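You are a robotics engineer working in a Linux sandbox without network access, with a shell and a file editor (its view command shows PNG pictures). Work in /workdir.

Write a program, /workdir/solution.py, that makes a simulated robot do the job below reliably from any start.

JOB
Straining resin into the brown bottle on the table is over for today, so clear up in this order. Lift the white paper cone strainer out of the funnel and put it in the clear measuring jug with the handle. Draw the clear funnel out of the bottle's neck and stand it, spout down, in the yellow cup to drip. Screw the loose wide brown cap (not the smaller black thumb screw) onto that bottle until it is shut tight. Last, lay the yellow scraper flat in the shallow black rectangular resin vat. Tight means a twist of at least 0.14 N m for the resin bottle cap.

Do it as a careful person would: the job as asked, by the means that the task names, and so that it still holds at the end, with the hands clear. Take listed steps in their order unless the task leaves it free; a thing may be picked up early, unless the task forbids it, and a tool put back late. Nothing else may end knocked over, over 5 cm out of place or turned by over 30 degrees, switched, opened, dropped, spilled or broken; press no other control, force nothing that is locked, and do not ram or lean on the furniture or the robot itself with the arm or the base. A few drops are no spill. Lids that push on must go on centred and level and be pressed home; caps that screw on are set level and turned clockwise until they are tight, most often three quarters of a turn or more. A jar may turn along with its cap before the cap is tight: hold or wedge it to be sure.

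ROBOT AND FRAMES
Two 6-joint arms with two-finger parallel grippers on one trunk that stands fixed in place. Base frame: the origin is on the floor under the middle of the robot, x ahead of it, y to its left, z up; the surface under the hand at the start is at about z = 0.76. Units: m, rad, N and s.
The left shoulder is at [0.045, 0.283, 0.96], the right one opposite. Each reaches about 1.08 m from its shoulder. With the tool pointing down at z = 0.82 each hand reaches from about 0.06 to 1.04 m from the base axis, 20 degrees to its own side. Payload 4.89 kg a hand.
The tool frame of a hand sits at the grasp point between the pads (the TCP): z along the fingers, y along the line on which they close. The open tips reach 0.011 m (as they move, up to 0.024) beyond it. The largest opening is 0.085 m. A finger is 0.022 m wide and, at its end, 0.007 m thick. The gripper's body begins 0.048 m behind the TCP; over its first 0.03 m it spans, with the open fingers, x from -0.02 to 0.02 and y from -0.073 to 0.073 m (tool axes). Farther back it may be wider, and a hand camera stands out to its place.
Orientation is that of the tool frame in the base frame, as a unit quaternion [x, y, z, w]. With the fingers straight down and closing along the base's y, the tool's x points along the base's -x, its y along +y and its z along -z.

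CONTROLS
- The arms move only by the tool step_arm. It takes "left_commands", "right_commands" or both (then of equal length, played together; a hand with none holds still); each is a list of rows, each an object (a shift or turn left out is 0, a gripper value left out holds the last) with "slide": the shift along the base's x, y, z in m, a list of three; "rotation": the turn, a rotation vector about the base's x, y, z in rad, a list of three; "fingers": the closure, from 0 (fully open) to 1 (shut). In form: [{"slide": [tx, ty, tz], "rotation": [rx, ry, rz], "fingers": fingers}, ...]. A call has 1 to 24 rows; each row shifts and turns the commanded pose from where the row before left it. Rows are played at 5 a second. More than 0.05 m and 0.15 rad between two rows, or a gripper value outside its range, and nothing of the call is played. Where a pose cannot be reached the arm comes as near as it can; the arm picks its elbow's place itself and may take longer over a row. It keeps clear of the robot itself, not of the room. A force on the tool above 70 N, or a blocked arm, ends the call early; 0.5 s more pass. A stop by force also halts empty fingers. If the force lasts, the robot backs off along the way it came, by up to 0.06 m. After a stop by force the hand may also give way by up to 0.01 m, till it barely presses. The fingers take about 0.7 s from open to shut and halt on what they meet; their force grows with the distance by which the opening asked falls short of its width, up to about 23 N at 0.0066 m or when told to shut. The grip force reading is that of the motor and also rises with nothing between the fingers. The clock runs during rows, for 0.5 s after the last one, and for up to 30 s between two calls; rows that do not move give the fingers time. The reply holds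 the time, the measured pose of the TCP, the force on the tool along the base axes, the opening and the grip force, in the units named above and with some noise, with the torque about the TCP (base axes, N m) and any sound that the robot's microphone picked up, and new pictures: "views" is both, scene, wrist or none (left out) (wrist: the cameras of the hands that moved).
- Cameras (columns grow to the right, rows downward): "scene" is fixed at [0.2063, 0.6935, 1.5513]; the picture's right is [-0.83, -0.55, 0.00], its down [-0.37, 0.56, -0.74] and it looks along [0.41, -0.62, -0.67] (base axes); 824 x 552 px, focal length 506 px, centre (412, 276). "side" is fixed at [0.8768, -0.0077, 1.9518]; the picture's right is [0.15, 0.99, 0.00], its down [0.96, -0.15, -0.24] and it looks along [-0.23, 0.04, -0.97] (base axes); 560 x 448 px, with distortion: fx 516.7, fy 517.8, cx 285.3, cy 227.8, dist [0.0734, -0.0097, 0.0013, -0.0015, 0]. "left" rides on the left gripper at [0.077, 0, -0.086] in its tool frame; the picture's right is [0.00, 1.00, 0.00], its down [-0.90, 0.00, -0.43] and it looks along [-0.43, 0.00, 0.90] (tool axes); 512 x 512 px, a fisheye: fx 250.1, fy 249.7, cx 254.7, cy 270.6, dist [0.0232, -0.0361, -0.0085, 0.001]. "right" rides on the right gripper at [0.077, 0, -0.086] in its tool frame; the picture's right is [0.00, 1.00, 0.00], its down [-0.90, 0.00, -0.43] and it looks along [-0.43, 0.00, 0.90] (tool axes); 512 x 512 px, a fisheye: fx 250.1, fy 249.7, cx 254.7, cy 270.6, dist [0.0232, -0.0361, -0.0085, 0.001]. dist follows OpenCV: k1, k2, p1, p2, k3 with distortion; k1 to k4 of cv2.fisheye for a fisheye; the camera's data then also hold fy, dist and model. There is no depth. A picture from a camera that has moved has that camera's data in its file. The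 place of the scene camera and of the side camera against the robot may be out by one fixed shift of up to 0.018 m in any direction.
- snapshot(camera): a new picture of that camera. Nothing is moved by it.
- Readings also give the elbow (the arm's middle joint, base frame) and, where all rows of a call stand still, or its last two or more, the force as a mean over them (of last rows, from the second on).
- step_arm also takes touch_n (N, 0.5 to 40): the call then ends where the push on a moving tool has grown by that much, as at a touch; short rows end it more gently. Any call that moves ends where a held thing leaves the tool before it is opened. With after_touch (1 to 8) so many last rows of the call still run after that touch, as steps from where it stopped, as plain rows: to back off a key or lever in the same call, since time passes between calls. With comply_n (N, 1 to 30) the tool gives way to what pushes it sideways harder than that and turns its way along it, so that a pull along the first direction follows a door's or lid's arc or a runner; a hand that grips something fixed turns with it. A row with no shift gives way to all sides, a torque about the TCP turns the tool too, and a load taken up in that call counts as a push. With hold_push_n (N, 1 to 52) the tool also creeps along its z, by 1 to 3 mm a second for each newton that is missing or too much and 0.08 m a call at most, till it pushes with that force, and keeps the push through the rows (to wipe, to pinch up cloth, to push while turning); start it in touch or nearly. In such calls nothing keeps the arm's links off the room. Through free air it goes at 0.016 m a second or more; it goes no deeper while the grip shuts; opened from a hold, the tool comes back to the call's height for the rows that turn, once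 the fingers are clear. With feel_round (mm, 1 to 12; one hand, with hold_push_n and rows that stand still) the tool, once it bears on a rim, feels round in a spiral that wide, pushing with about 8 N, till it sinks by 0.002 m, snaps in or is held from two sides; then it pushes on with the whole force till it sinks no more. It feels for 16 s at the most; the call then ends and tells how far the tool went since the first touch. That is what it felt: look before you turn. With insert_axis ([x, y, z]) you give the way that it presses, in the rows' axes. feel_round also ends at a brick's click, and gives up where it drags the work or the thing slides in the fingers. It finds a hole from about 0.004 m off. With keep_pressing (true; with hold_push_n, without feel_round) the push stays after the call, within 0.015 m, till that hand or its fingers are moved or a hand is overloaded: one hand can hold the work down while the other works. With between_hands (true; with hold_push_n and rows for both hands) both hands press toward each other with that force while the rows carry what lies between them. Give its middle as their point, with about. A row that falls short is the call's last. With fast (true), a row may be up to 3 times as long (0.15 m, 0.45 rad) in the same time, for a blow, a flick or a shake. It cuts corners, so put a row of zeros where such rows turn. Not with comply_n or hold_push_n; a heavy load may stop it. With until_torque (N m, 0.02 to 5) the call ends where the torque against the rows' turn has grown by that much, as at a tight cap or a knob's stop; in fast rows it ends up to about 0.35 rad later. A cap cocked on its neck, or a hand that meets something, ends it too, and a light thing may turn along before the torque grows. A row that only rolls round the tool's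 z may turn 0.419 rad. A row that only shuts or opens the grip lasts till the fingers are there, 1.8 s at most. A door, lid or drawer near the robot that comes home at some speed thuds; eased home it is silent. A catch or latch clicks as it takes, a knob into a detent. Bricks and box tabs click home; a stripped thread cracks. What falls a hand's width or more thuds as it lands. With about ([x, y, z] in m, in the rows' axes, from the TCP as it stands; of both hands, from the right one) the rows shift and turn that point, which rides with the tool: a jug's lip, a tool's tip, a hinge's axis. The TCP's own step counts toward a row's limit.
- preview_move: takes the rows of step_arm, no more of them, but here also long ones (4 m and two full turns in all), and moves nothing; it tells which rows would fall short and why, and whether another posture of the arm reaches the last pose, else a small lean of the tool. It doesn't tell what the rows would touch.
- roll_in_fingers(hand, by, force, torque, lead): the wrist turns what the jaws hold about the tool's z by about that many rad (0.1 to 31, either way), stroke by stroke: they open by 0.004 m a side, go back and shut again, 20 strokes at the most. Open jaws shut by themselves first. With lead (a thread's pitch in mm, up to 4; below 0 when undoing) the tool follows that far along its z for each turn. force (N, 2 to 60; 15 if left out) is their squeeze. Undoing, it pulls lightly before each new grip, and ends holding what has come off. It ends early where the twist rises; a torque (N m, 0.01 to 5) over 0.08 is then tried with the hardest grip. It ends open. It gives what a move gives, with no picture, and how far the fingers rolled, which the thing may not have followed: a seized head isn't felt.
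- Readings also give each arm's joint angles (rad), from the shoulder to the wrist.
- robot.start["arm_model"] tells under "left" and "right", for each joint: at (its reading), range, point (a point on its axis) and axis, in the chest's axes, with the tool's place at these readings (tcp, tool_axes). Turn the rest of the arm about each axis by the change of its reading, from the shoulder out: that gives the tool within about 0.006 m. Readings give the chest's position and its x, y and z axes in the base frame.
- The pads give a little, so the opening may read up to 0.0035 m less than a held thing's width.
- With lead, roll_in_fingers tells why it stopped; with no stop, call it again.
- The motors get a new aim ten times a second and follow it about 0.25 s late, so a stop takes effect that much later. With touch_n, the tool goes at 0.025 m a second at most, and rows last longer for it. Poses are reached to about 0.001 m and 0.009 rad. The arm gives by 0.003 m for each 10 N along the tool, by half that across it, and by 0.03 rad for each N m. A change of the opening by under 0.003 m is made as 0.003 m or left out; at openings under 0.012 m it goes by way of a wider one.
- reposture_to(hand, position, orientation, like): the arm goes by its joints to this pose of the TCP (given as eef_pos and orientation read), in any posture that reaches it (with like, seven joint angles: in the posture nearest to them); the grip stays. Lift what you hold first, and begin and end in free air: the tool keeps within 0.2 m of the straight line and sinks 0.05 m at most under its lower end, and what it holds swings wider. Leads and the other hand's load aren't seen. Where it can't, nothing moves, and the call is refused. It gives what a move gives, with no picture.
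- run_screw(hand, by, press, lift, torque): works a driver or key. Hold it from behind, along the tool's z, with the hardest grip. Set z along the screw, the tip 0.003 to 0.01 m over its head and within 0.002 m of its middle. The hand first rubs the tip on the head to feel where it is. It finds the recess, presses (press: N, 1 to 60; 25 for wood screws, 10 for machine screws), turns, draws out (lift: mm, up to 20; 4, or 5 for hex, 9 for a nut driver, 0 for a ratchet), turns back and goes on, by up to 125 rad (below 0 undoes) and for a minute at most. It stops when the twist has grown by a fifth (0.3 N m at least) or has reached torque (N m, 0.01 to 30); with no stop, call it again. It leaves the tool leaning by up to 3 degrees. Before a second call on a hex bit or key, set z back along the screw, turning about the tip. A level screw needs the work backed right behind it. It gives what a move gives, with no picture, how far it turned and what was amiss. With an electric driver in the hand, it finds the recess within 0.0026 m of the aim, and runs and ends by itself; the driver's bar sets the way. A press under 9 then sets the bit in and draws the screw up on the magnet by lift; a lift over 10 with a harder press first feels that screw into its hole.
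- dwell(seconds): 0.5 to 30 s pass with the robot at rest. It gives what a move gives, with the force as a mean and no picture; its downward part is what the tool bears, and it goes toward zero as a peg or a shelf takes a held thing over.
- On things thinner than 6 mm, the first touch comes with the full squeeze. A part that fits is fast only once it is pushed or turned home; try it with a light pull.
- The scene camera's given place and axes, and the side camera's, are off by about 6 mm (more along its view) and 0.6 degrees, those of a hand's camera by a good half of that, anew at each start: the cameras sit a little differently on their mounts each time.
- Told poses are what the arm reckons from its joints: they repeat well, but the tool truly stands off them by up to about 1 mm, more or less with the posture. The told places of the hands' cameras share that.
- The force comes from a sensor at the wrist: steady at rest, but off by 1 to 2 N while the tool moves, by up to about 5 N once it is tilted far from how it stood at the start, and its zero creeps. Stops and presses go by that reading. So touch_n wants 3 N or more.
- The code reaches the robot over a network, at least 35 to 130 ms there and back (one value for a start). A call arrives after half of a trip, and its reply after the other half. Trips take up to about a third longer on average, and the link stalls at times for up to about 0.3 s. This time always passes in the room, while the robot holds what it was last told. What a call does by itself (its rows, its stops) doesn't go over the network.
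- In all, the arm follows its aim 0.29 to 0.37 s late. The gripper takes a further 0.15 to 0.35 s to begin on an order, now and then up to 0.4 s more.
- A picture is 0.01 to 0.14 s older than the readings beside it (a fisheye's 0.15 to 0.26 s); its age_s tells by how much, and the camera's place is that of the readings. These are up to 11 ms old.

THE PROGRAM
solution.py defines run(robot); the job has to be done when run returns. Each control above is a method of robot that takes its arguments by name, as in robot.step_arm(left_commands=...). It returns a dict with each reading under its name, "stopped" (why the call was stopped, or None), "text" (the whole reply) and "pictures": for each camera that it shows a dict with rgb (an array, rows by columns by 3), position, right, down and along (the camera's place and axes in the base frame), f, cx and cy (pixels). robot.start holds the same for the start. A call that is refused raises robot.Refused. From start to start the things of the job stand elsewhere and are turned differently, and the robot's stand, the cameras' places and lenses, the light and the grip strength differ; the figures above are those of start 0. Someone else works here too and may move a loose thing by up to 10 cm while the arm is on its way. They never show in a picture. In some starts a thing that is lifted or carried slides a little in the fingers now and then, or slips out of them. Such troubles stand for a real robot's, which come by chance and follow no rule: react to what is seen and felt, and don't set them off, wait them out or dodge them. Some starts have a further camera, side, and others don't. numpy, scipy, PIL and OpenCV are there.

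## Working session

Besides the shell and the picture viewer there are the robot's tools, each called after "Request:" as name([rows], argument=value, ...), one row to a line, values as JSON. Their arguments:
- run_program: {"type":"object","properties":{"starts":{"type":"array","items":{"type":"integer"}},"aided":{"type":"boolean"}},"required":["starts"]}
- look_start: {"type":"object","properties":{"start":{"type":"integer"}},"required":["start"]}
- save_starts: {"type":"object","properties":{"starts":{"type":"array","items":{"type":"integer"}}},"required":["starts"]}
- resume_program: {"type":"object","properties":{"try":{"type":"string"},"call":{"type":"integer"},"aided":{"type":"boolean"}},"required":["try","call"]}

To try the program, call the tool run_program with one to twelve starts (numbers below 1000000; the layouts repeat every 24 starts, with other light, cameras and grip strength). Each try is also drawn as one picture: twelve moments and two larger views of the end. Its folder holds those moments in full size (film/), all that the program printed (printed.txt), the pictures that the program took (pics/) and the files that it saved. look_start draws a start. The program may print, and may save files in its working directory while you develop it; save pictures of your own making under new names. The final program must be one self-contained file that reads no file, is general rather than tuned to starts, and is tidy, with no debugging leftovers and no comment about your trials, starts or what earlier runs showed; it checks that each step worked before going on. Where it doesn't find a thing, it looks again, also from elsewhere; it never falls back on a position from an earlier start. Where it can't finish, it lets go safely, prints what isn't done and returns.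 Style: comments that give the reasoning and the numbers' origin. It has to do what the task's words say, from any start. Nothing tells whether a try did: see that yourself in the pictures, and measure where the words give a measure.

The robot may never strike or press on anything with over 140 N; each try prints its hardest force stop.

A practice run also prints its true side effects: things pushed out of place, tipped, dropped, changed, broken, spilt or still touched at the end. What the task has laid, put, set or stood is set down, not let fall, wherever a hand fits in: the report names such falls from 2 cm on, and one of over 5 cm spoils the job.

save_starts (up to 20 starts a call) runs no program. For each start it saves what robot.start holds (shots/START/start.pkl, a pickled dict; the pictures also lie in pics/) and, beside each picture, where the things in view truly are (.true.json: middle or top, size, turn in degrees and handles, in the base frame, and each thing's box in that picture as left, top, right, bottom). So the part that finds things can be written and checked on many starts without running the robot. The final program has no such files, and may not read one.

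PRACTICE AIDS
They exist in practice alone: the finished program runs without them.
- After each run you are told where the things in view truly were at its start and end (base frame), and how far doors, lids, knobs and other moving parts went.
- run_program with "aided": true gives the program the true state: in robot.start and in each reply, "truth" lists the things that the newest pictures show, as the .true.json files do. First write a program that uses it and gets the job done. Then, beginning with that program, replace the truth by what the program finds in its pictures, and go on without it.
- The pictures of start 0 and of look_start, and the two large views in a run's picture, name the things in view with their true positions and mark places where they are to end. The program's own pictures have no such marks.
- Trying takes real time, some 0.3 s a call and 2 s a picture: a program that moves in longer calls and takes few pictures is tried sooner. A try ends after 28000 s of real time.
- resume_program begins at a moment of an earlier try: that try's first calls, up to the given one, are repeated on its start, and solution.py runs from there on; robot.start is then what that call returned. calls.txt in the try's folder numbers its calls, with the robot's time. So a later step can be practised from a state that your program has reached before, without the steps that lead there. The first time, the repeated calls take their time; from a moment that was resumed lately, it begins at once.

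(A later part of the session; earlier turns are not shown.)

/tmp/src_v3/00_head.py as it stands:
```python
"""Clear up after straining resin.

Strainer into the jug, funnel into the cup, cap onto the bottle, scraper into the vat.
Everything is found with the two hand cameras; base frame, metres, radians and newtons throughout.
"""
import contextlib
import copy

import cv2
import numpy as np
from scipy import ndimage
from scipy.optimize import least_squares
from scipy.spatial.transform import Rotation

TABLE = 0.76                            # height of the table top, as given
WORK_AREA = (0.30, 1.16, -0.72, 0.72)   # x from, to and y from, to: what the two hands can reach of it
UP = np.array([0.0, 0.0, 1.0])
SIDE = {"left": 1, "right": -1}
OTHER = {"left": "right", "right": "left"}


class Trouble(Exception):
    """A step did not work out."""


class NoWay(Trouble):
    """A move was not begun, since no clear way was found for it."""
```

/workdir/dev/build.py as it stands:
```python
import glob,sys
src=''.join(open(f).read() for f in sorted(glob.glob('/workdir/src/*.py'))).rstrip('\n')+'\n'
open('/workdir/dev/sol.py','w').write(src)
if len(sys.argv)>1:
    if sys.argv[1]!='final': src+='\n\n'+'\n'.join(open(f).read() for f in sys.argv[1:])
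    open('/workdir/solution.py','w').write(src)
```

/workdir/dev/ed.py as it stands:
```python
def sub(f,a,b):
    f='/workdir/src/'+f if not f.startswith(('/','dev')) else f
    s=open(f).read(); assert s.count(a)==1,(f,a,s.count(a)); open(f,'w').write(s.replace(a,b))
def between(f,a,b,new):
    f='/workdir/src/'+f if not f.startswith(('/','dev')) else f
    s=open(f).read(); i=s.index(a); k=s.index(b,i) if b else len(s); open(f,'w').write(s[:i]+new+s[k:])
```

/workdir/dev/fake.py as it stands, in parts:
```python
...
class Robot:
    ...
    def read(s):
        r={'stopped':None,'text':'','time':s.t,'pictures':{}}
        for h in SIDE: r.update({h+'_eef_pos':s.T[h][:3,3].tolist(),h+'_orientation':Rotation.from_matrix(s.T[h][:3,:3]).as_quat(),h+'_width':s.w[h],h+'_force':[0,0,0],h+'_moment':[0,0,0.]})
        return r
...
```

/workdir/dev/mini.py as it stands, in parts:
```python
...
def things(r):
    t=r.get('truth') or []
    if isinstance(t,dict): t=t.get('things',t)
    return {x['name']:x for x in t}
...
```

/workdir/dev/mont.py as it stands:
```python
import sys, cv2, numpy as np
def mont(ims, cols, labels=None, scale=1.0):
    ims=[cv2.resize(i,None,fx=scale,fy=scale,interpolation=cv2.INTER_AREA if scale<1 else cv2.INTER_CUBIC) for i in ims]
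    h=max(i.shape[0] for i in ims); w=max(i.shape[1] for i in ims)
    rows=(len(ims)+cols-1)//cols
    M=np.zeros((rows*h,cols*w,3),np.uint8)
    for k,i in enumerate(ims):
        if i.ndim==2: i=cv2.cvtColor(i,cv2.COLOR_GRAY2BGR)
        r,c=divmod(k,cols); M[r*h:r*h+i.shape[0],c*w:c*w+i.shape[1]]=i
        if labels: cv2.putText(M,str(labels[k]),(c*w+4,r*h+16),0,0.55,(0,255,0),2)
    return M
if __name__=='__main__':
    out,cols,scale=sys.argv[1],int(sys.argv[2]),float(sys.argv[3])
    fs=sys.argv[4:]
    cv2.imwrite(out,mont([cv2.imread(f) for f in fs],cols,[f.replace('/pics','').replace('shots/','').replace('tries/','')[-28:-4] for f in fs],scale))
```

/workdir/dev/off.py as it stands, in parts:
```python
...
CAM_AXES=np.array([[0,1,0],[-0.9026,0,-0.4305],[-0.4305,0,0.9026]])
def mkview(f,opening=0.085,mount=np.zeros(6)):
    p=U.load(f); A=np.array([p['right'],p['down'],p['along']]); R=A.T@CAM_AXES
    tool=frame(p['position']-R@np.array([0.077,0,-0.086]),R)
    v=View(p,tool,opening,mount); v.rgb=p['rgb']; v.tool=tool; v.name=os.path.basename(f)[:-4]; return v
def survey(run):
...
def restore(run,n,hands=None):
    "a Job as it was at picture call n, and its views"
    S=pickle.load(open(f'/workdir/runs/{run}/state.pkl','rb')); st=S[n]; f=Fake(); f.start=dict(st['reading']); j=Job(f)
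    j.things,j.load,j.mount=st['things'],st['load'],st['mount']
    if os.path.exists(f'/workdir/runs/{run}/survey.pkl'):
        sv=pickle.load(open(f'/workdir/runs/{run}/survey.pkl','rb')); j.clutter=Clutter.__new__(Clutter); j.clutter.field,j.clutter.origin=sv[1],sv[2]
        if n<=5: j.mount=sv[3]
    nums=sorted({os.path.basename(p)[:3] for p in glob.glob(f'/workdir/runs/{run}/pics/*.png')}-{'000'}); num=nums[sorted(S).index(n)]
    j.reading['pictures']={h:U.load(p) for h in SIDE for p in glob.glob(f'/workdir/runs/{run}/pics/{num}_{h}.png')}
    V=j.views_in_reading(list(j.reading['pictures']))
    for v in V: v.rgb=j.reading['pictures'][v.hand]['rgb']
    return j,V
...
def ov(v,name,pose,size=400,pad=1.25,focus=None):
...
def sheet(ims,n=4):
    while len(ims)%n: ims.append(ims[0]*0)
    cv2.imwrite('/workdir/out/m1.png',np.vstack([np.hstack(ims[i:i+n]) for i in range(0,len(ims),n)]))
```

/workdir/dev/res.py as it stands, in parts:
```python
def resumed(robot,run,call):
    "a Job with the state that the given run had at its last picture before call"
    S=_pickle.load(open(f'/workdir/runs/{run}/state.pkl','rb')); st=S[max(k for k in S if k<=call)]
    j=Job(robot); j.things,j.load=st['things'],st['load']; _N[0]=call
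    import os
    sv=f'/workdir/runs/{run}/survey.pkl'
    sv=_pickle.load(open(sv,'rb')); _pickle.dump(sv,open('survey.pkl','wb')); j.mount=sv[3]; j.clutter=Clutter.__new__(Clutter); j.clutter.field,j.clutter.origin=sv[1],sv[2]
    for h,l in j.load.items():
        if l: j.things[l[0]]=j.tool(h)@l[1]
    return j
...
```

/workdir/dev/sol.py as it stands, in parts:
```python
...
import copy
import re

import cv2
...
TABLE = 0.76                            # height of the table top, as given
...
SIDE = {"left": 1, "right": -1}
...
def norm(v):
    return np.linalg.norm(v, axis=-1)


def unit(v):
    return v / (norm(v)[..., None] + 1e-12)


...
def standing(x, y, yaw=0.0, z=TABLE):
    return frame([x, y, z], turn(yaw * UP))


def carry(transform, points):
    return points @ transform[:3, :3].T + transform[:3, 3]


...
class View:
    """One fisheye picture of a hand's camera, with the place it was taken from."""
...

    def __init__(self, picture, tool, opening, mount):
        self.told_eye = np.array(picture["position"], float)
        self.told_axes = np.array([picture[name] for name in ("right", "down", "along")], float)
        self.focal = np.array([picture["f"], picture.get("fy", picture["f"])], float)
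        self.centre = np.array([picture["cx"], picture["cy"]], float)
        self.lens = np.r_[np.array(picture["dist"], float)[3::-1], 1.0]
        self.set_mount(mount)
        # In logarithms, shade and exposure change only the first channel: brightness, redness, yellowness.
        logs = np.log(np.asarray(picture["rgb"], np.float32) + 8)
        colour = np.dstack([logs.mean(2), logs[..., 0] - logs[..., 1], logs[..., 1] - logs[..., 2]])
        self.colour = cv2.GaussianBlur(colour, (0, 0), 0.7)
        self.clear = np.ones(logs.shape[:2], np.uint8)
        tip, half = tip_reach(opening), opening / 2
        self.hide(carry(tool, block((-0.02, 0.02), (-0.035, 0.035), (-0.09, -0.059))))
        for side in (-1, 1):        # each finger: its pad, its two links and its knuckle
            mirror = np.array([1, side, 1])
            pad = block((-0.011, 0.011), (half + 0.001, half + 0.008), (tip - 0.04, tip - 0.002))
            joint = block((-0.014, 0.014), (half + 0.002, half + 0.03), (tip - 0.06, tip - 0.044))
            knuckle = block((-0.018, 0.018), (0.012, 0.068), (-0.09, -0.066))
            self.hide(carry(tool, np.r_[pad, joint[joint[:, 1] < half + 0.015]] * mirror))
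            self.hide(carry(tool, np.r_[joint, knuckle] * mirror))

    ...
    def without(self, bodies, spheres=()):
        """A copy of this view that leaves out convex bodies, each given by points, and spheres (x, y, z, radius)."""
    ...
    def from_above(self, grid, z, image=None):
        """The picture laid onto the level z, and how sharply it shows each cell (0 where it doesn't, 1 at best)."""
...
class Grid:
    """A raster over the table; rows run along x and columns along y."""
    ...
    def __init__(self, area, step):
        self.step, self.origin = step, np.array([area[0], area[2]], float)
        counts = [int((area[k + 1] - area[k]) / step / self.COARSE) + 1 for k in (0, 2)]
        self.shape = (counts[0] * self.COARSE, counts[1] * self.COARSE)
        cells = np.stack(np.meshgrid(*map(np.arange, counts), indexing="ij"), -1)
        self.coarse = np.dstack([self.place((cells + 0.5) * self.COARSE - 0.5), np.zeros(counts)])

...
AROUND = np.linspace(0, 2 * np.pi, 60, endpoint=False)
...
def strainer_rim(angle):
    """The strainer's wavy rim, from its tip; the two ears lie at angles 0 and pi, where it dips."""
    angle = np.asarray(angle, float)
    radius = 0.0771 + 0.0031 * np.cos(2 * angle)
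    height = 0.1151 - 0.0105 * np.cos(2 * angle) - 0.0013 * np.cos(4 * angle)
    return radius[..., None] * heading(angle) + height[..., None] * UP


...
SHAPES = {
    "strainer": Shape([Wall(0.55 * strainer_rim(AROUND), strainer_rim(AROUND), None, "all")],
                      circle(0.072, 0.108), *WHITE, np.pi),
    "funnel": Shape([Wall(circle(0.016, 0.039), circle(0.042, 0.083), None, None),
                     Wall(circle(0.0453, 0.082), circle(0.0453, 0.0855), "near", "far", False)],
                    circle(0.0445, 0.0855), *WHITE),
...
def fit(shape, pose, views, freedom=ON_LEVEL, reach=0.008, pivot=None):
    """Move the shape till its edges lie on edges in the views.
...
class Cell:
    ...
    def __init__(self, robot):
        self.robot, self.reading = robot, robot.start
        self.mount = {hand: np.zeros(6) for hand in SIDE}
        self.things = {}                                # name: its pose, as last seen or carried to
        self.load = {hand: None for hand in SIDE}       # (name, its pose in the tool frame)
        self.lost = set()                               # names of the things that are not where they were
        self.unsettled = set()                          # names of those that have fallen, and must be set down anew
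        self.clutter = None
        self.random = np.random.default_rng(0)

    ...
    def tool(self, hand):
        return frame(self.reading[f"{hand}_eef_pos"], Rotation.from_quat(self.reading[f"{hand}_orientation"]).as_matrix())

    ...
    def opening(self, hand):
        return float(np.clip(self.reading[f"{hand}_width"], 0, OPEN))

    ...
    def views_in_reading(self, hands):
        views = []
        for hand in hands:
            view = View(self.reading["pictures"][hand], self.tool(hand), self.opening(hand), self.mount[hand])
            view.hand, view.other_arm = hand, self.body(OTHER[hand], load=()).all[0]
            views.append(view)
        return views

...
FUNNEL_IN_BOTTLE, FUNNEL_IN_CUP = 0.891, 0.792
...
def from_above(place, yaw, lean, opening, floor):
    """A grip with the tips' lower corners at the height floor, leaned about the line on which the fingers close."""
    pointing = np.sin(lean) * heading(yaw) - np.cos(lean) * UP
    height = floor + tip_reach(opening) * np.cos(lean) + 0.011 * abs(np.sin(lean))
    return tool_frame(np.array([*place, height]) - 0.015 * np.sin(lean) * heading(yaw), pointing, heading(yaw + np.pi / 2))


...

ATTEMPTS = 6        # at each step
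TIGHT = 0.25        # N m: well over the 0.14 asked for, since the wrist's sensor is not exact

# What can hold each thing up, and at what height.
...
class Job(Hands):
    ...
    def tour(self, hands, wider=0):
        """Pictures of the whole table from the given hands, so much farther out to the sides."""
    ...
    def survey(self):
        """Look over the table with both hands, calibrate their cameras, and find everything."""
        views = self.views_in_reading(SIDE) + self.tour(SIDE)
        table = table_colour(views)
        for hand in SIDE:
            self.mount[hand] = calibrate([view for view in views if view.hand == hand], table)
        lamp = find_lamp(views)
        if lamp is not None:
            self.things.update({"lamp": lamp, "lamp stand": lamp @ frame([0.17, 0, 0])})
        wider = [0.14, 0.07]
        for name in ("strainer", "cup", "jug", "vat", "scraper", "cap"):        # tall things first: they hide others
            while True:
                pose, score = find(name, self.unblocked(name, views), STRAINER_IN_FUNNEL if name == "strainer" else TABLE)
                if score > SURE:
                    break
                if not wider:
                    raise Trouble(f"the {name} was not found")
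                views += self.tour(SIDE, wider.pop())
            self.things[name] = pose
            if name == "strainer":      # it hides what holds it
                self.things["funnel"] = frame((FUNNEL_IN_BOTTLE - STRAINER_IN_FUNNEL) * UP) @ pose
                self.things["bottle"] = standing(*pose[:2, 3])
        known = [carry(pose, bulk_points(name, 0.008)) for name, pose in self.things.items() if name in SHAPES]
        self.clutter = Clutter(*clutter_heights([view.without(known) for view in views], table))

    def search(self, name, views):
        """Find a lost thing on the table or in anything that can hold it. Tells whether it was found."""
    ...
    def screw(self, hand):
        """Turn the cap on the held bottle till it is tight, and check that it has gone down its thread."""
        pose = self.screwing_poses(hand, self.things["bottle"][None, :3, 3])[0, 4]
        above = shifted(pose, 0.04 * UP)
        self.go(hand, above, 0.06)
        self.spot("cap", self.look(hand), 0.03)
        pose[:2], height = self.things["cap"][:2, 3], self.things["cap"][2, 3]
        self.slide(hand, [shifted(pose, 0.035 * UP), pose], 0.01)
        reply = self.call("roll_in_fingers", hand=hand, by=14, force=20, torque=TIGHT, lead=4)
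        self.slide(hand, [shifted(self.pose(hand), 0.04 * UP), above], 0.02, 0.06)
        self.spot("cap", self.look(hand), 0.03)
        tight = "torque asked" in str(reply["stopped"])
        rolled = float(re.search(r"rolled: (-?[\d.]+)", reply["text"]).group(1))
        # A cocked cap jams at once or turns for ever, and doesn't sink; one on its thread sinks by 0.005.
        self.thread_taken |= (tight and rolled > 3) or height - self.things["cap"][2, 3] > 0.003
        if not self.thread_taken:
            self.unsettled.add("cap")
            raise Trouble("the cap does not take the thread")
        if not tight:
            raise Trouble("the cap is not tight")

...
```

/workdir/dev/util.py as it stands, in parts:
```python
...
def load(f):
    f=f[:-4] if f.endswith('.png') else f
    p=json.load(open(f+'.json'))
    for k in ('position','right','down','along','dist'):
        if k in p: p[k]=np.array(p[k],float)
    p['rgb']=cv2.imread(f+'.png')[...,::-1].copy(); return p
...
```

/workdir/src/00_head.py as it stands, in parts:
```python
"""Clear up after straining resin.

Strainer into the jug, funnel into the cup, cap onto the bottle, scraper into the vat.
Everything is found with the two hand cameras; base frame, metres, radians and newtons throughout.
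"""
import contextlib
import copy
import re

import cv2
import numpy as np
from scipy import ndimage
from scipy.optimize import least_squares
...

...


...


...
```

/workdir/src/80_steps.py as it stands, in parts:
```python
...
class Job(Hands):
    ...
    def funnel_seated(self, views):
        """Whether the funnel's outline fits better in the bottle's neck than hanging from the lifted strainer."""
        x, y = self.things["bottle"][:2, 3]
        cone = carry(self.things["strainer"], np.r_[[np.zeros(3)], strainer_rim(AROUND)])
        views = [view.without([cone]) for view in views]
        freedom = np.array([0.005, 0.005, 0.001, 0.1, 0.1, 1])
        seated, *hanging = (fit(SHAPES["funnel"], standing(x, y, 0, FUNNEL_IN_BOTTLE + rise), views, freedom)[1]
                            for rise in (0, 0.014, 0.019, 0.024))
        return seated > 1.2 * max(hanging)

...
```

View /workdir/out/m1.png

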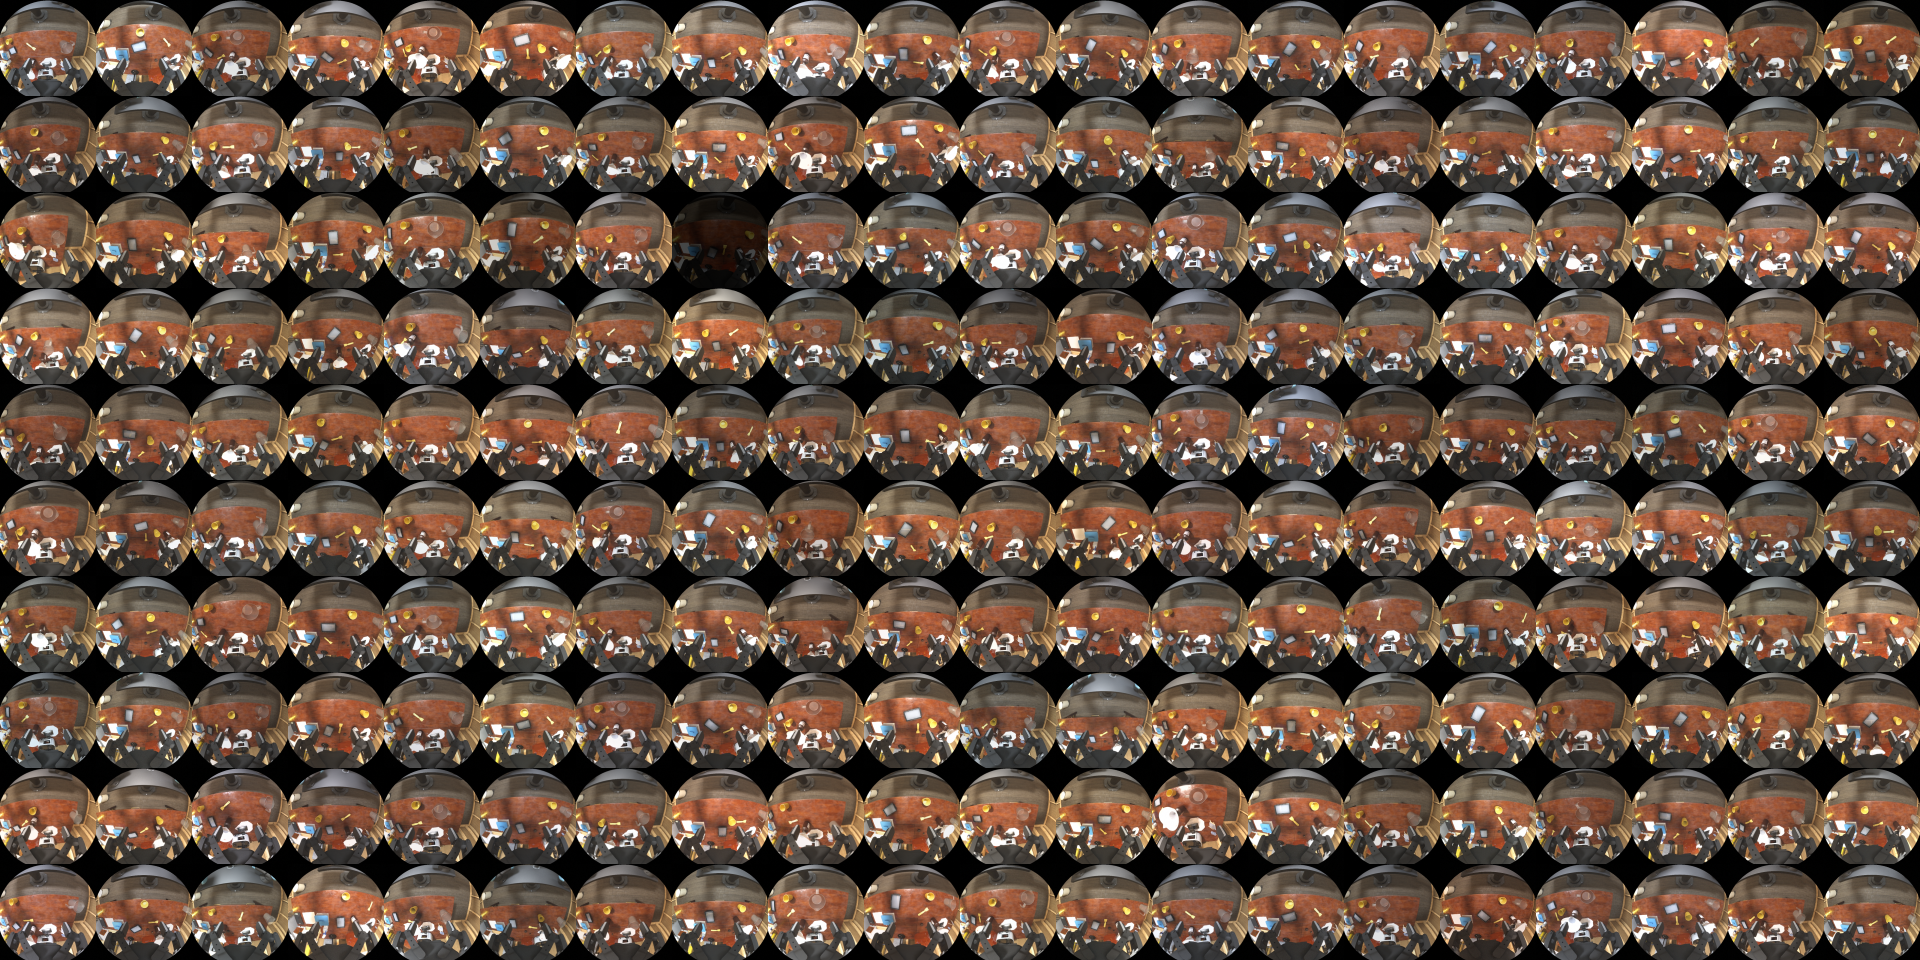

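```bash
cd /workdir && cat > /tmp/t.py <<'E'
exec(open('/workdir/dev/off.py').read())
S=sorted(int(os.path.basename(p)) for p in glob.glob('shots/*'))
rows=[]
yy,xx=np.mgrid[:512,:512]; ins=np.hypot(yy-270,xx-255)<250
for s in S:
    for h in SIDE:
        v=mkview(f'shots/{s}/pics/000_{h}.png'); rgb=v.rgb.astype(float)
        col,sh=v.from_above(Grid((0.55,0.8,-0.45,0.45),0.005),TABLE)
        t=np.median(col[sh>0.2],0)
        g=rgb.mean(2)
        rows.append([s,np.log(np.exp(t[0])-8),np.log(np.median(g[460:490,200:310])),np.log(np.median(g[ins])),np.log(np.median(g)),np.log(g.mean()),np.log(np.percentile(g,75))])
R=np.array(rows); np.set_printoptions(linewidth=200,suppress=True,precision=3)
ok=R[:,1]>3.8
print(np.exp(R[ok,1:].mean(0)),R[ok,1:].std(0))
for k in range(2,7): d=R[:,1]-R[:,k]; print(k,d.std(),np.percentile(d-np.median(d),[0,5,95,100]))
E
python /tmp/t.py
```

```text
[ 89.769  52.396  89.826  81.711  81.584 106.691] [0.121 0.132 0.111 0.112 0.103 0.112]
2 0.10978304738719061 [-0.422 -0.205  0.139  0.576]
3 0.048293220748447455 [-0.189 -0.099  0.044  0.113]
4 0.05103575051244676 [-0.175 -0.105  0.054  0.099]
5 0.054069899941224284 [-0.207 -0.12   0.051  0.075]
6 0.05237070270694284 [-0.19  -0.107  0.051  0.095]
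```

```bash
cd /workdir && cat > /tmp/e.py <<'E'
exec(open('/workdir/dev/ed.py').read())
sub('20_camera.py','def __init__(self, picture, tool, opening, mount):','def __init__(self, picture, tool, opening, mount, gain):')
sub('20_camera.py','''logs = np.log(np.asarray(picture["rgb"], np.float32) + 8)''','''logs = np.log(np.minimum(np.asarray(picture["rgb"], np.float32) * np.float32(gain), 320) + 8)''')
sub('60_cell.py','''        self.things = {}   ''','''        self.gain = {hand: 1.0 for hand in SIDE}
        self.things = {}   ''')
sub('60_cell.py','''            view = View(self.reading["pictures"][hand], self.tool(hand), self.opening(hand), self.mount[hand])''',
'''            view = View(self.reading["pictures"][hand], self.tool(hand), self.opening(hand), self.mount[hand], self.gain[hand])''')
sub('80_steps.py','''        views = self.views_in_reading(SIDE) + self.tour(SIDE)
''','''        self.gain = {hand: USUAL_GREY / max(np.median(self.reading["pictures"][hand]["rgb"]), 1) for hand in SIDE}
        views = self.views_in_reading(SIDE) + self.tour(SIDE)
''')
sub('80_steps.py','''

ATTEMPTS = 6 ''','''
USUAL_GREY = 82     # the median of a well exposed first picture; the things' colours are given for that exposure
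ATTEMPTS = 6 ''')
sub('80_steps.py','''        rolled = float(re.search(r"rolled: (-?[\\d.]+)", reply["text"]).group(1))
''','')
sub('80_steps.py','(tight and rolled > 3)','(tight and reply["fingers rolled"] > 3)')
sub('00_head.py','import re\n','')
sub('dev/off.py',"    v=View(p,tool,opening,mount);","    v=View(p,tool,opening,mount,gain_of(f));")
sub('dev/off.py',"def mkview(","""def gain_of(f):
    h=os.path.basename(f)[:-4].split('_')[1]; d=os.path.dirname(f); s=d.split('start')[-1].split('/')[0] if 'runs/' in f else None
    g=f'/workdir/shots/{s}/pics/000_{h}.png'; g=g if os.path.exists(g) else f'{d}/000_{h}.png'
    return 82/np.median(cv2.imread(g))
def mkview(""")
sub('dev/off.py',"    nums=sorted(","    j.gain={h:gain_of(f'/workdir/runs/{run}/pics/000_{h}.png') for h in SIDE}\n    nums=sorted(")
sub('dev/res.py',"    for h,l in j.load.items():","    j.gain={h:82/np.median(cv2.imread(f'/workdir/runs/{run}/pics/000_{h}.png')) for h in SIDE}\n    for h,l in j.load.items():")
E
python /tmp/e.py; grep -n "View(" dev/*.py | grep -v sol.py | cut -c1-160; grep -n "fingers rolled" -r runs/02*/log.txt | head -2 | cut -c1-300; grep -n funnel_seated runs/027_start21/log.txt runs/027_start17/log.txt | cut -c1-140; grep -h funnel_seated runs/0[12]*/log.txt | wc -l; cat dev/fake.py | head -70
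```

```text
dev/off.py:16:    v=View(p,tool,opening,mount,gain_of(f)); v.rgb=p['rgb']; v.tool=tool; v.name=os.path.basename(f)[:-4]; return v
runs/020_start3/log.txt:74:#86 roll_in_fingers STOP ['fingers rolled: 7.453', 'strokes: 5', 'stopped: the twist at the wrist rose to the torque asked for'] [[0.815, 0.065, 0.94]]
runs/020_start5/log.txt:71:#85 roll_in_fingers STOP ['fingers rolled: 7.54', 'strokes: 5', 'stopped: the twist at the wrist rose to the torque asked for'] [[0.755, 0.056, 0.94]]
runs/027_start21/log.txt:8:#17 t63 funnel_seated () -> False [0.887, 0.981] [0.61 0.53 0.62 0.  ] 
runs/027_start21/log.txt:9:#20 t72 funnel_seated () -> False [0.887, 0.981] [0.6  0.54 0.65 0.  ] 
runs/027_start21/log.txt:10:#23 t80 funnel_seated () -> False [0.887, 0.981] [0.61 0.57 0.51 0.  ] 
runs/027_start21/log.txt:11:#26 t89 funnel_seated () -> False [0.887, 0.981] [0.63 0.57 0.45 0.  ] 
runs/027_start21/log.txt:12:#29 t97 funnel_seated () -> False [0.887, 0.981] [0.59 0.51 0.62 0.  ] 
runs/027_start21/log.txt:13:#32 t106 funnel_seated () -> False [0.887, 0.981] [0.6  0.54 0.42 0.  ] 
runs/027_start21/log.txt:14:#35 t114 funnel_seated () -> False [0.887, 0.981] [0.61 0.56 0.61 0.  ] 
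runs/027_start21/log.txt:15:#38 t123 funnel_seated () -> False [0.887, 0.981] [0.62 0.54 0.56 0.  ] 
runs/027_start21/log.txt:16:#41 t131 funnel_seated () -> False [0.887, 0.981] [0.61 0.54 0.42 0.  ] 
runs/027_start21/log.txt:17:#44 t140 funnel_seated () -> False [0.887, 0.981] [0.6  0.51 0.51 0.  ] 
runs/027_start17/log.txt:8:#17 t62 funnel_seated () -> False [0.904, 1.005] [0.23 0.37 0.44 0.  ] 
runs/027_start17/log.txt:9:#20 t71 funnel_seated () -> False [0.885, 0.983] [0.64 0.34 0.57 0.  ] 
runs/027_start17/log.txt:10:#23 t79 funnel_seated () -> True [0.885, 0.983] [0.64 0.21 0.34 0.  ] 
59
"kinematic stand-in: checks planning on all layouts. usage: fake.py [-v] [-m seed] layouts..."
exec(open('/workdir/dev/off.py').read())
REF={'resin bottle cap':(0.879,-0.089),'plate thumb screw':(0.941,-0.011),'alcohol wash tub':(0.765,-0.512),'build plate':(0.919,0.226),'small easel':(0.852,0.442),'printer hood':(1.137,-0.055),'spray trigger':(0.871,-0.466),'wash tub lid':(0.765,-0.512),'printed plaque':(0.853,0.441),'printer home button':(1.002,0.216),'crumpled paper towel':(0.892,0.259),'printer carriage':(1.136,0.233)}
KNOWN={16:(.05,0),14:(-.05,.05),7:(0,.05),15:(.05,0),6:(.05,0),2:(-.05,0)}
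def stand(k):
    T=U.truth(k); d=[np.array(T[n]['centre'][:2])-REF[n] for n in REF if n in T and 'centre' in T[n]]
    for f in glob.glob(f'/workdir/runs/*_start{k}/survey.pkl'): d.append(pickle.load(open(f,'rb'))[0]['lamp'][:2,3]-[1.032,-0.193])
    d=[np.array(KNOWN[k])] if k in KNOWN else d
    return np.median(d,0) if d else None
# true furniture in start 0: x,y,yaw,hx,hy,top
BOX={'tub':(0.765,-0.512,0,0.067,0.08,0.866),'spray':(0.89,-0.476,0,0.035,0.035,0.97),'plate':(0.919,0.226,-75,0.07,0.04,0.79),'knob':(0.919,0.226,-75,0.025,0.03,0.848),'easel':(0.852,0.442,-121,0.043,0.03,0.882),'printer':(1.10,0.22,-78,0.115,0.10,0.92),'hood':(1.137,-0.055,-67,0.1,0.085,1.02),'screw':(0.941,-0.011,0,0.012,0.012,0.78)}
for n,b in BOX.items(): BULK['_'+n]=[(1e-4,1e-4,0,b[5]-0.76,b[3],b[4])]
SV=pickle.load(open('/workdir/runs/014_start0/survey.pkl','rb'))
class Robot:
    class Refused(Exception): pass
    def __init__(s,d):
        s.T={h:tool_of(np.array([0.56,SIDE[h]*0.2,1.13,1.3*SIDE[h],0.15,0])) for h in SIDE}; s.w={h:0.085 for h in SIDE}; s.t=0; s.n=0; s.start=s.read(); s.d=d; s.worst={}
    def read(s):
        r={'stopped':None,'text':'','time':s.t,'pictures':{}}
        for h in SIDE: r.update({h+'_eef_pos':s.T[h][:3,3].tolist(),h+'_orientation':Rotation.from_matrix(s.T[h][:3,:3]).as_quat(),h+'_width':s.w[h],h+'_force':[0,0,0],h+'_moment':[0,0,0.]})
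        return r
    def step_arm(s,**k):
        s.n+=1; s.t+=0.6
        for h in SIDE:
            tools=[]
            for r in k.get(h+'_commands',[]):
                sl,ro=np.array(r.get('slide',[0,0,0.])),np.array(r.get('rotation',[0,0,0.])); assert norm(sl)<0.05 and norm(ro)<0.42,r; s.t+=0.2
                s.T[h]=frame(s.T[h][:3,3]+sl,turn(ro)@s.T[h][:3,:3]); tools.append(s.T[h])
                if 'fingers' in r:
                    s.w[h]=min(0.085,(1-r['fingers'])*0.087)
                    if r['fingers']==1:
                        n=min([n for n in ('strainer','funnel','cap','scraper','bottle') if n in s.job.things],key=lambda n:norm(carry(s.job.things[n],SHAPES[n].points[::1])-s.T[h][:3,3]).min()+(0.0 if n!='bottle' else -0.03*(s.T[h][2,2]>-0.6)))
                        s.w[h]={'strainer':.003,'funnel':.003,'cap':.0425,'scraper':.021,'bottle':.075}[n]
            if tools:
                B=s.job.body(h,poses_of(h,np.array(tools)),s.w[h]).all
                for n,b in BOX.items(): s.worst[n]=min(s.worst.get(n,1),(bulk_distance('_'+n,standing(b[0]+s.d[0],b[1]+s.d[1],np.radians(b[2])),B[...,:3])-B[...,3]).min())
                for n in ('lamp','jug'):
                    if not(n=='jug' and s.job.stage=='move_strainer'): s.worst[n]=min(s.worst.get(n,1),(bulk_distance(n,s.job.things[n],B[...,:3])-B[...,3]).min())
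                s.worst['arm']=min(s.worst.get('arm',1),gap(B,s.job.body(OTHER[h]).all).min())
        return s.read()
    def dwell(s,seconds): s.t+=seconds; return s.read()
    def roll_in_fingers(s,**k): return {**s.read(),'stopped':'torque asked','fingers rolled':7.8,'text':'fingers rolled: 7.8'}
class FJ(Job):
    def look(s,*h): return []
    def spot(s,*a,**k): return True
    def check_load(s,*a,**k): return 1
    def funnel_seated(s,*a): return True
    def move_strainer(s): s.move('strainer')
    def move_funnel(s): s.move('funnel')
    def lay_scraper(s): s.move('scraper')
    def clear_hands(s): [s.park(h) for h in SIDE]
def setup(k,seed=None):
    d=stand(k); d=np.zeros(2) if d is None else d; W=U.world(k); r=Robot(d); j=FJ(r); r.job=j
    j.things={'lamp':standing(*(d+[1.032,-0.193]),0,1.2),'lamp stand':standing(*(d+[1.202,-0.193]),0,1.2),'strainer':standing(*W['bottle'],W['syaw'],0.917),'cup':standing(*W['cup']),'jug':standing(*W['jug']),'vat':standing(*W['vat'],W['vyaw']),'scraper':standing(*W['scraper'],W['cyaw']),'cap':standing(*(d+[0.879,-0.089]))}
    j.things['funnel']=standing(*W['bottle'],W['syaw'],0.891); j.things['bottle']=standing(*W['bottle']); j.clutter=Clutter.__new__(Clutter); j.clutter.field,j.clutter.origin=SV[1],SV[2]+[*d,0]
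    if seed is not None:
        g=np.random.default_rng(seed*100+k)
        for n in ('cup','jug','vat','scraper','cap'):
            for _ in range(20):
                p=frame(g.uniform(0.04,0.1)*heading(g.uniform(0,7)))@j.things[n]; P=carry(p,bulk_points(n))
                if p[0,3]>0.46+d[0] and min(bulk_distance(o,q,P).min() for o,q in j.things.items() if o!=n)>0.02 and min(bulk_distance('_'+o,standing(b[0]+d[0],b[1]+d[1],np.radians(b[2])),P).min() for o,b in BOX.items())>0.02: j.things[n]=p; break
    return r,j
if __name__=='__main__':
    A=sys.argv[1:]; seed=None
    if A and A[0]=='-m': seed=int(A[1]); A=A[2:]
    for k in map(int,A or range(24)):
        r,j=setup(k,seed); info=[]; t=time.time()
        pp=j.plan_pick; j.plan_pick=lambda n,*a,**kw:(lambda o:(info.append(f'{n[:3]} {o[0][0]}'),o)[1])(pp(n,*a,**kw))
        ph=j.plan_hold; j.plan_hold=lambda h:(lambda o:(info.append(f'h{h[0]} {o[0]:.1f}/{norm(o[3]):.2f}'),o)[1])(ph(h))
        try:
```

```bash
cd /workdir && grep -h "keys" runs/027*/log.txt | head -1; cat > /tmp/fs.py <<'E'
exec(open('/workdir/dev/off.py').read())
import re
CASES=[]
for f in sorted(glob.glob('runs/02*/log.txt')):
    run=f.split('/')[1]
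    if not os.path.exists(f'runs/{run}/survey.pkl'): continue
    k=0
    for l in open(f):
        m=re.match(r'#(\d+) t\d+ funnel_seated \(\) -> (\w+) (\[[^\]]*\]|None)',l)
        if m:
            k+=1
            if k<4: CASES.append((run,int(m[1]),m[2],eval(m[3])))
E
cat > /tmp/t.py <<'E'
exec(open('/tmp/fs.py').read())
ims=[]
for run,n,res,tr in CASES:
    try: j,V=restore(run,n)
    except Exception as e: print(run,n,repr(e)); continue
    x,y=j.things['bottle'][:2,3]; cone=carry(j.things['strainer'],np.r_[[np.zeros(3)],strainer_rim(AROUND)]); v=V[0].without([cone])
    F=[fit(SHAPES['funnel'],standing(x,y,0,FUNNEL_IN_BOTTLE+r),[v],np.array([0.005,0.005,0.001,0.1,0.1,1])) for r in (0,.014,.019,.024)]
    e=v.eye-[x,y,0.976]
    print(run,n,res,tr,np.round([f[1] for f in F],2),'d %.2f el %.0f'%(norm(e),np.degrees(np.arcsin(unit(e)[2]))))
    if run[:3]=='027' and len(ims)<12: 
        im=ov(v,'funnel',F[0][0],400,1.6); cv2.putText(im,f'{run} {n}',(5,15),0,0.5,(0,255,255)); ims.append(im)
sheet(ims)
E
python /tmp/t.py
```

```text
   keys ['stopped', 'text', 'time', 'fingers rolled', 'strokes', 'truth', 'pictures']
020_start2 17 True [0.888, 0.979] [0.84 0.41 0.37 0.53] d 0.29 el 8
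020_start3 16 True [0.887, 0.981] [0.67 0.31 0.12 0.15] d 0.29 el 8
020_start4 17 True [0.887, 0.98] [0.68 0.28 0.29 0.18] d 0.30 el 8
020_start5 16 True [0.888, 0.979] [0.69 0.29 0.17 0.21] d 0.29 el 9
020_start6 16 True [0.888, 0.979] [0.68 0.24 0.14 0.07] d 0.29 el 9
020_start7 16 False [0.898, 0.995] [0.27 0.45 0.   0.  ] d 0.29 el 9
020_start7 19 False [0.898, 0.994] [0.25 0.4  0.   0.  ] d 0.29 el 9
020_start7 22 True [0.887, 0.981] [0.64 0.31 0.   0.  ] d 0.29 el 9
021_start10 17 True [0.888, 0.981] [0.67 0.42 0.   0.  ] d 0.28 el 9
021_start11 17 False [0.905, 1.007] [0.24 0.31 0.61 0.65] d 0.28 el 8
021_start11 20 True [0.886, 0.983] [0.72 0.26 0.28 0.08] d 0.28 el 8
021_start12 36 True [0.88, 0.989] [0.35 0.29 0.   0.  ] d 0.20 el 32
021_start2 18 False [0.904, 1.006] [0.41 0.5  0.7  0.  ] d 0.29 el 8
021_start2 21 True [0.888, 0.98] [0.87 0.44 0.37 0.  ] d 0.29 el 8
021_start4 18 True [0.882, 0.987] [0.62 0.25 0.22 0.27] d 0.30 el 8
021_start7 17 True [0.889, 0.978] [0.59 0.38 0.   0.  ] d 0.29 el 9
021_start8 17 True [0.888, 0.979] [0.68 0.3  0.28 0.31] d 0.29 el 9
021_start9 17 False [0.903, 1.001] [0.16 0.57 0.86 0.65] d 0.29 el 8
021_start9 20 True [0.889, 0.979] [0.78 0.27 0.48 0.32] d 0.29 el 8
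022_start13 17 True [0.888, 0.98] [0.83 0.34 0.12 0.11] d 0.28 el 8
022_start17 17 False [0.903, 1.005] [0.25 0.5  0.51 0.  ] d 0.29 el 9
022_start17 20 True [0.887, 0.981] [0.7  0.36 0.41 0.  ] d 0.29 el 9
022_start17 42 True [0.885, 0.983] [0.59 0.28 0.31 0.09] d 0.29 el 9
022_start19 17 True [0.887, 0.98] [0.79 0.48 0.47 0.36] d 0.28 el 9
022_start21 17 True [0.887, 0.98] [0.6  0.48 0.39 0.  ] d 0.29 el 9
022_start21 39 True [0.884, 0.983] [0.68 0.31 0.   0.  ] d 0.29 el 9
022_start22 17 False [0.901, 1.003] [0.46 0.56 0.71 0.52] d 0.29 el 9
022_start22 20 True [0.885, 0.982] [0.73 0.24 0.22 0.18] d 0.29 el 9
027_start17 17 False [0.904, 1.005] [0.25 0.38 0.42 0.  ] d 0.29 el 9
027_start17 20 False [0.885, 0.983] [0.66 0.33 0.57 0.  ] d 0.29 el 9
027_start17 23 True [0.885, 0.983] [0.65 0.21 0.33 0.  ] d 0.29 el 9
027_start18 17 True [0.885, 0.983] [0.62 0.29 0.3  0.15] d 0.29 el 9
027_start19 17 True [0.888, 0.979] [0.81 0.43 0.34 0.31] d 0.28 el 9
027_start21 17 False [0.887, 0.981] [0.61 0.52 0.63 0.  ] d 0.29 el 9
027_start21 20 False [0.887, 0.981] [0.6  0.55 0.66 0.  ] d 0.29 el 9
027_start21 23 False [0.887, 0.981] [0.61 0.56 0.45 0.  ] d 0.29 el 9
```

View /workdir/out/m1.png

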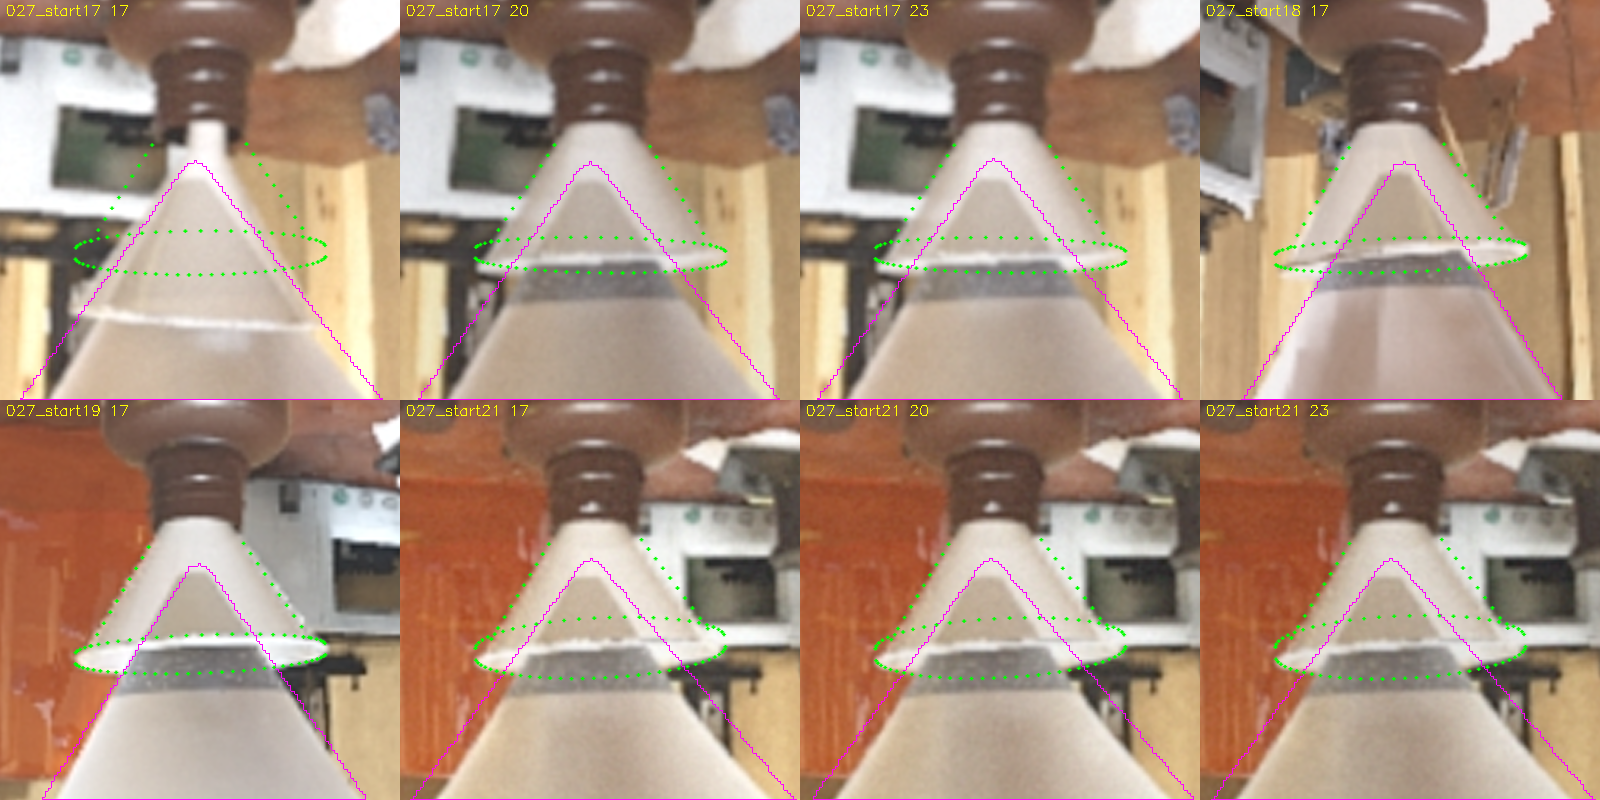

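```bash
cd /workdir && cat > /tmp/e.py <<'E'
exec(open('/workdir/dev/ed.py').read())
sub('80_steps.py','''        return seated > 1.2 * max(hanging)''','''        return seated > min(1.2 * max(hanging), 0.54)       # a seated one gives 0.6 or more in a level view, else under 0.5''')
E
python /tmp/e.py; grep -n -E "NOTE|RAISED" runs/027_start19/log.txt | cut -c1-200 | head -40;  grep -n -E "NOTE|RAISED" runs/027_start21/log.txt | cut -c1-200 | head -40
```

```text
30:#43 NOTE forced drop funnel [ 0.594 -0.185  0.951]
31:#43 bring (right 0.088) RAISED Trouble('the funnel has slipped out of the fingers')
32:#43 put (right) RAISED Trouble('the funnel has slipped out of the fingers')
33:#43 move (funnel) RAISED Trouble('the funnel has slipped out of the fingers')
34:#49 t140 search (funnel) -> True NOTE funnel [0.59, -0.196, 0.767] tilt 65 yaw 169 | err [1, 0, 3] tilt 65 yaw -12.0 [(0.83, 0.88), (0.83, 0.87)] cpu 7.4
42:#60 NOTE forced drop funnel [ 0.582 -0.203  0.937]
43:#60 bring (right 0.088) RAISED Trouble('the funnel has slipped out of the fingers')
44:#60 put (right) RAISED Trouble('the funnel has slipped out of the fingers')
45:#60 move (funnel) RAISED Trouble('the funnel has slipped out of the fingers')
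46:#66 t187 search (funnel) -> True NOTE funnel [0.616, -0.058, 0.846] tilt 180 yaw -0 | err [1, 0, 0] tilt 180 yaw -11.0 [(0.85, 0.86), (0.44, 0.72)] cpu 7.9
77:#109 NOTE forced drop cap [ 0.69  -0.077  0.953]
78:#109 bring (right 0.040) RAISED Trouble('the cap has slipped out of the fingers')
79:#109 put (right) RAISED Trouble('the cap has slipped out of the fingers')
80:#109 move (cap) RAISED Trouble('the cap has slipped out of the fingers')
81:#109 close_bottle () RAISED Trouble('the cap has slipped out of the fingers')
82:#116 t324 search (cap) -> True NOTE cap [0.86, -0.038, 0.782] tilt 90 yaw -159 [(0.57, 0.53), (0.48, 0.56)] cpu 21.4
88:#123 spot (cap (.)) RAISED Trouble('the cap is not where it was')
89:#123 grip (left cap . 0.066) RAISED Trouble('the cap is not where it was')
90:#123 move (cap) RAISED Trouble('the cap is not where it was')
91:#123 close_bottle () RAISED Trouble('the cap is not where it was')
92:#131 t386 search (cap) -> True NOTE cap [0.861, -0.038, 0.781] tilt 90 yaw -154 [(0.57, 0.53), (0.56, 0.53)] cpu 17.6
99:#138 spot (cap (.)) RAISED Trouble('the cap is not where it was')
100:#138 grip (left cap . 0.066) RAISED Trouble('the cap is not where it was')
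101:#138 move (cap) RAISED Trouble('the cap is not where it was')
102:#138 close_bottle () RAISED Trouble('the cap is not where it was')
103:#146 t445 search (cap) -> True NOTE cap [0.86, -0.039, 0.782] tilt 90 yaw -163 [(0.55, 0.5), (0.46, 0.55)] cpu 15.4
110:#153 spot (cap (.)) RAISED Trouble('the cap is not where it was')
111:#153 grip (left cap . 0.066) RAISED Trouble('the cap is not where it was')
112:#153 move (cap) RAISED Trouble('the cap is not where it was')
113:#153 close_bottle () RAISED Trouble('the cap is not where it was')
114:#161 t502 search (cap) -> True NOTE cap [0.861, -0.038, 0.782] tilt 90 yaw -155 [(0.58, 0.54), (0.57, 0.53)] cpu 16.3
120:#168 spot (cap (.)) RAISED Trouble('the cap is not where it was')
121:#168 grip (left cap . 0.066) RAISED Trouble('the cap is not where it was')
122:#168 move (cap) RAISED Trouble('the cap is not where it was')
123:#168 close_bottle () RAISED Trouble('the cap is not where it was')
124:#176 t559 search (cap) -> True NOTE cap [0.86, -0.038, 0.781] tilt 90 yaw -160 [(0.56, 0.52), (0.56, 0.51)] cpu 14.6
129:#181 spot (cap (.)) RAISED Trouble('the cap is not where it was')
130:#181 grip (left cap . 0.066) RAISED Trouble('the cap is not where it was')
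131:#181 move (cap) RAISED Trouble('the cap is not where it was')
132:#181 close_bottle () RAISED Trouble('the cap is not where it was')
18:#45 move (strainer) RAISED Trouble('the funnel clings to the strainer')
41:#72 NOTE forced drop funnel [ 0.61  -0.075  0.987]
42:#72 bring (left 0.088) RAISED Trouble('the funnel has slipped out of the fingers')
43:#72 put (left) RAISED Trouble('the funnel has slipped out of the fingers')
44:#72 move (funnel) RAISED Trouble('the funnel has slipped out of the fingers')
45:#78 t218 search (funnel) -> True NOTE funnel [0.611, -0.253, 0.765] tilt 65 yaw 81 | err [1, 2, 3] tilt 66 yaw 58.0 [(0.79, 0.91), (0.72, 0.62)] cpu 7.6
53:#89 NOTE forced drop funnel [ 0.563 -0.255  0.883]
54:#89 bring (right 0.088) RAISED Trouble('the funnel has slipped out of the fingers')
55:#89 put (right) RAISED Trouble('the funnel has slipped out of the fingers')
56:#89 move (funnel) RAISED Trouble('the funnel has slipped out of the fingers')
57:#95 t265 search (funnel) -> True NOTE funnel [0.576, -0.234, 0.767] tilt 66 yaw -47 | err [-2, 1, 5] tilt 66 yaw 155.0 [(0.83, 0.81), (0.54, 0.59)] cpu 7.7
85:#128 NOTE forced drop cap [ 0.709 -0.075  0.954]
86:#128 bring (right 0.040) RAISED Trouble('the cap has slipped out of the fingers')
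87:#128 put (right) RAISED Trouble('the cap has slipped out of the fingers')
88:#128 move (cap) RAISED Trouble('the cap has slipped out of the fingers')
89:#128 close_bottle () RAISED Trouble('the cap has slipped out of the fingers')
90:#135 t360 search (cap) -> True NOTE cap [0.633, -0.33, 0.76] tilt 0 yaw 0 [(0.62, 0.86), (0.75, 0.35)] cpu 22.3
101:#148 NOTE forced drop cap [ 0.633 -0.315  0.845]
102:#148 hand_over (right) RAISED Trouble('the cap has slipped out of the fingers')
103:#148 move (cap) RAISED Trouble('the cap has slipped out of the fingers')
104:#148 close_bottle () RAISED Trouble('the cap has slipped out of the fingers')
105:#154 t425 search (cap) -> True NOTE cap [0.631, -0.323, 0.76] tilt 0 yaw 0 | err [-1, 0, 0] tilt 180 yaw 18.0 [(0.75, 0.35), (0.51, 0.46)] cpu 20.3
116:#167 NOTE forced drop cap [ 0.626 -0.198  1.015]
117:#167 hand_over (right) RAISED Trouble('the cap has slipped out of the fingers')
118:#167 move (cap) RAISED Trouble('the cap has slipped out of the fingers')
119:#167 close_bottle () RAISED Trouble('the cap has slipped out of the fingers')
120:#174 t494 search (cap) -> False NOTE cap [0.626, -0.198, 0.76] tilt 0 yaw 0 [(0.61, 0.37), (0.36, 0.61)] cpu 20.2
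121:#179 t530 search (cap) -> True NOTE cap [1.123, -0.432, 0.76] tilt 0 yaw -0 [(0.4, 0.63), (0.73, 0.33)] cpu 37.7
123:#179 plan_pick (cap) RAISED Trouble('no hand can get at the cap')
124:#179 move (cap) RAISED Trouble('no hand can get at the cap')
125:#179 close_bottle () RAISED Trouble('no hand can get at the cap')
127:#181 plan_pick (cap) RAISED Trouble('no hand can get at the cap')
128:#181 move (cap) RAISED Trouble('no hand can get at the cap')
129:#181 close_bottle () RAISED Trouble('no hand can get at the cap')
131:#181 plan_pick (cap) RAISED Trouble('no hand can get at the cap')
132:#181 move (cap) RAISED Trouble('no hand can get at the cap')
133:#181 close_bottle () RAISED Trouble('no hand can get at the cap')
```

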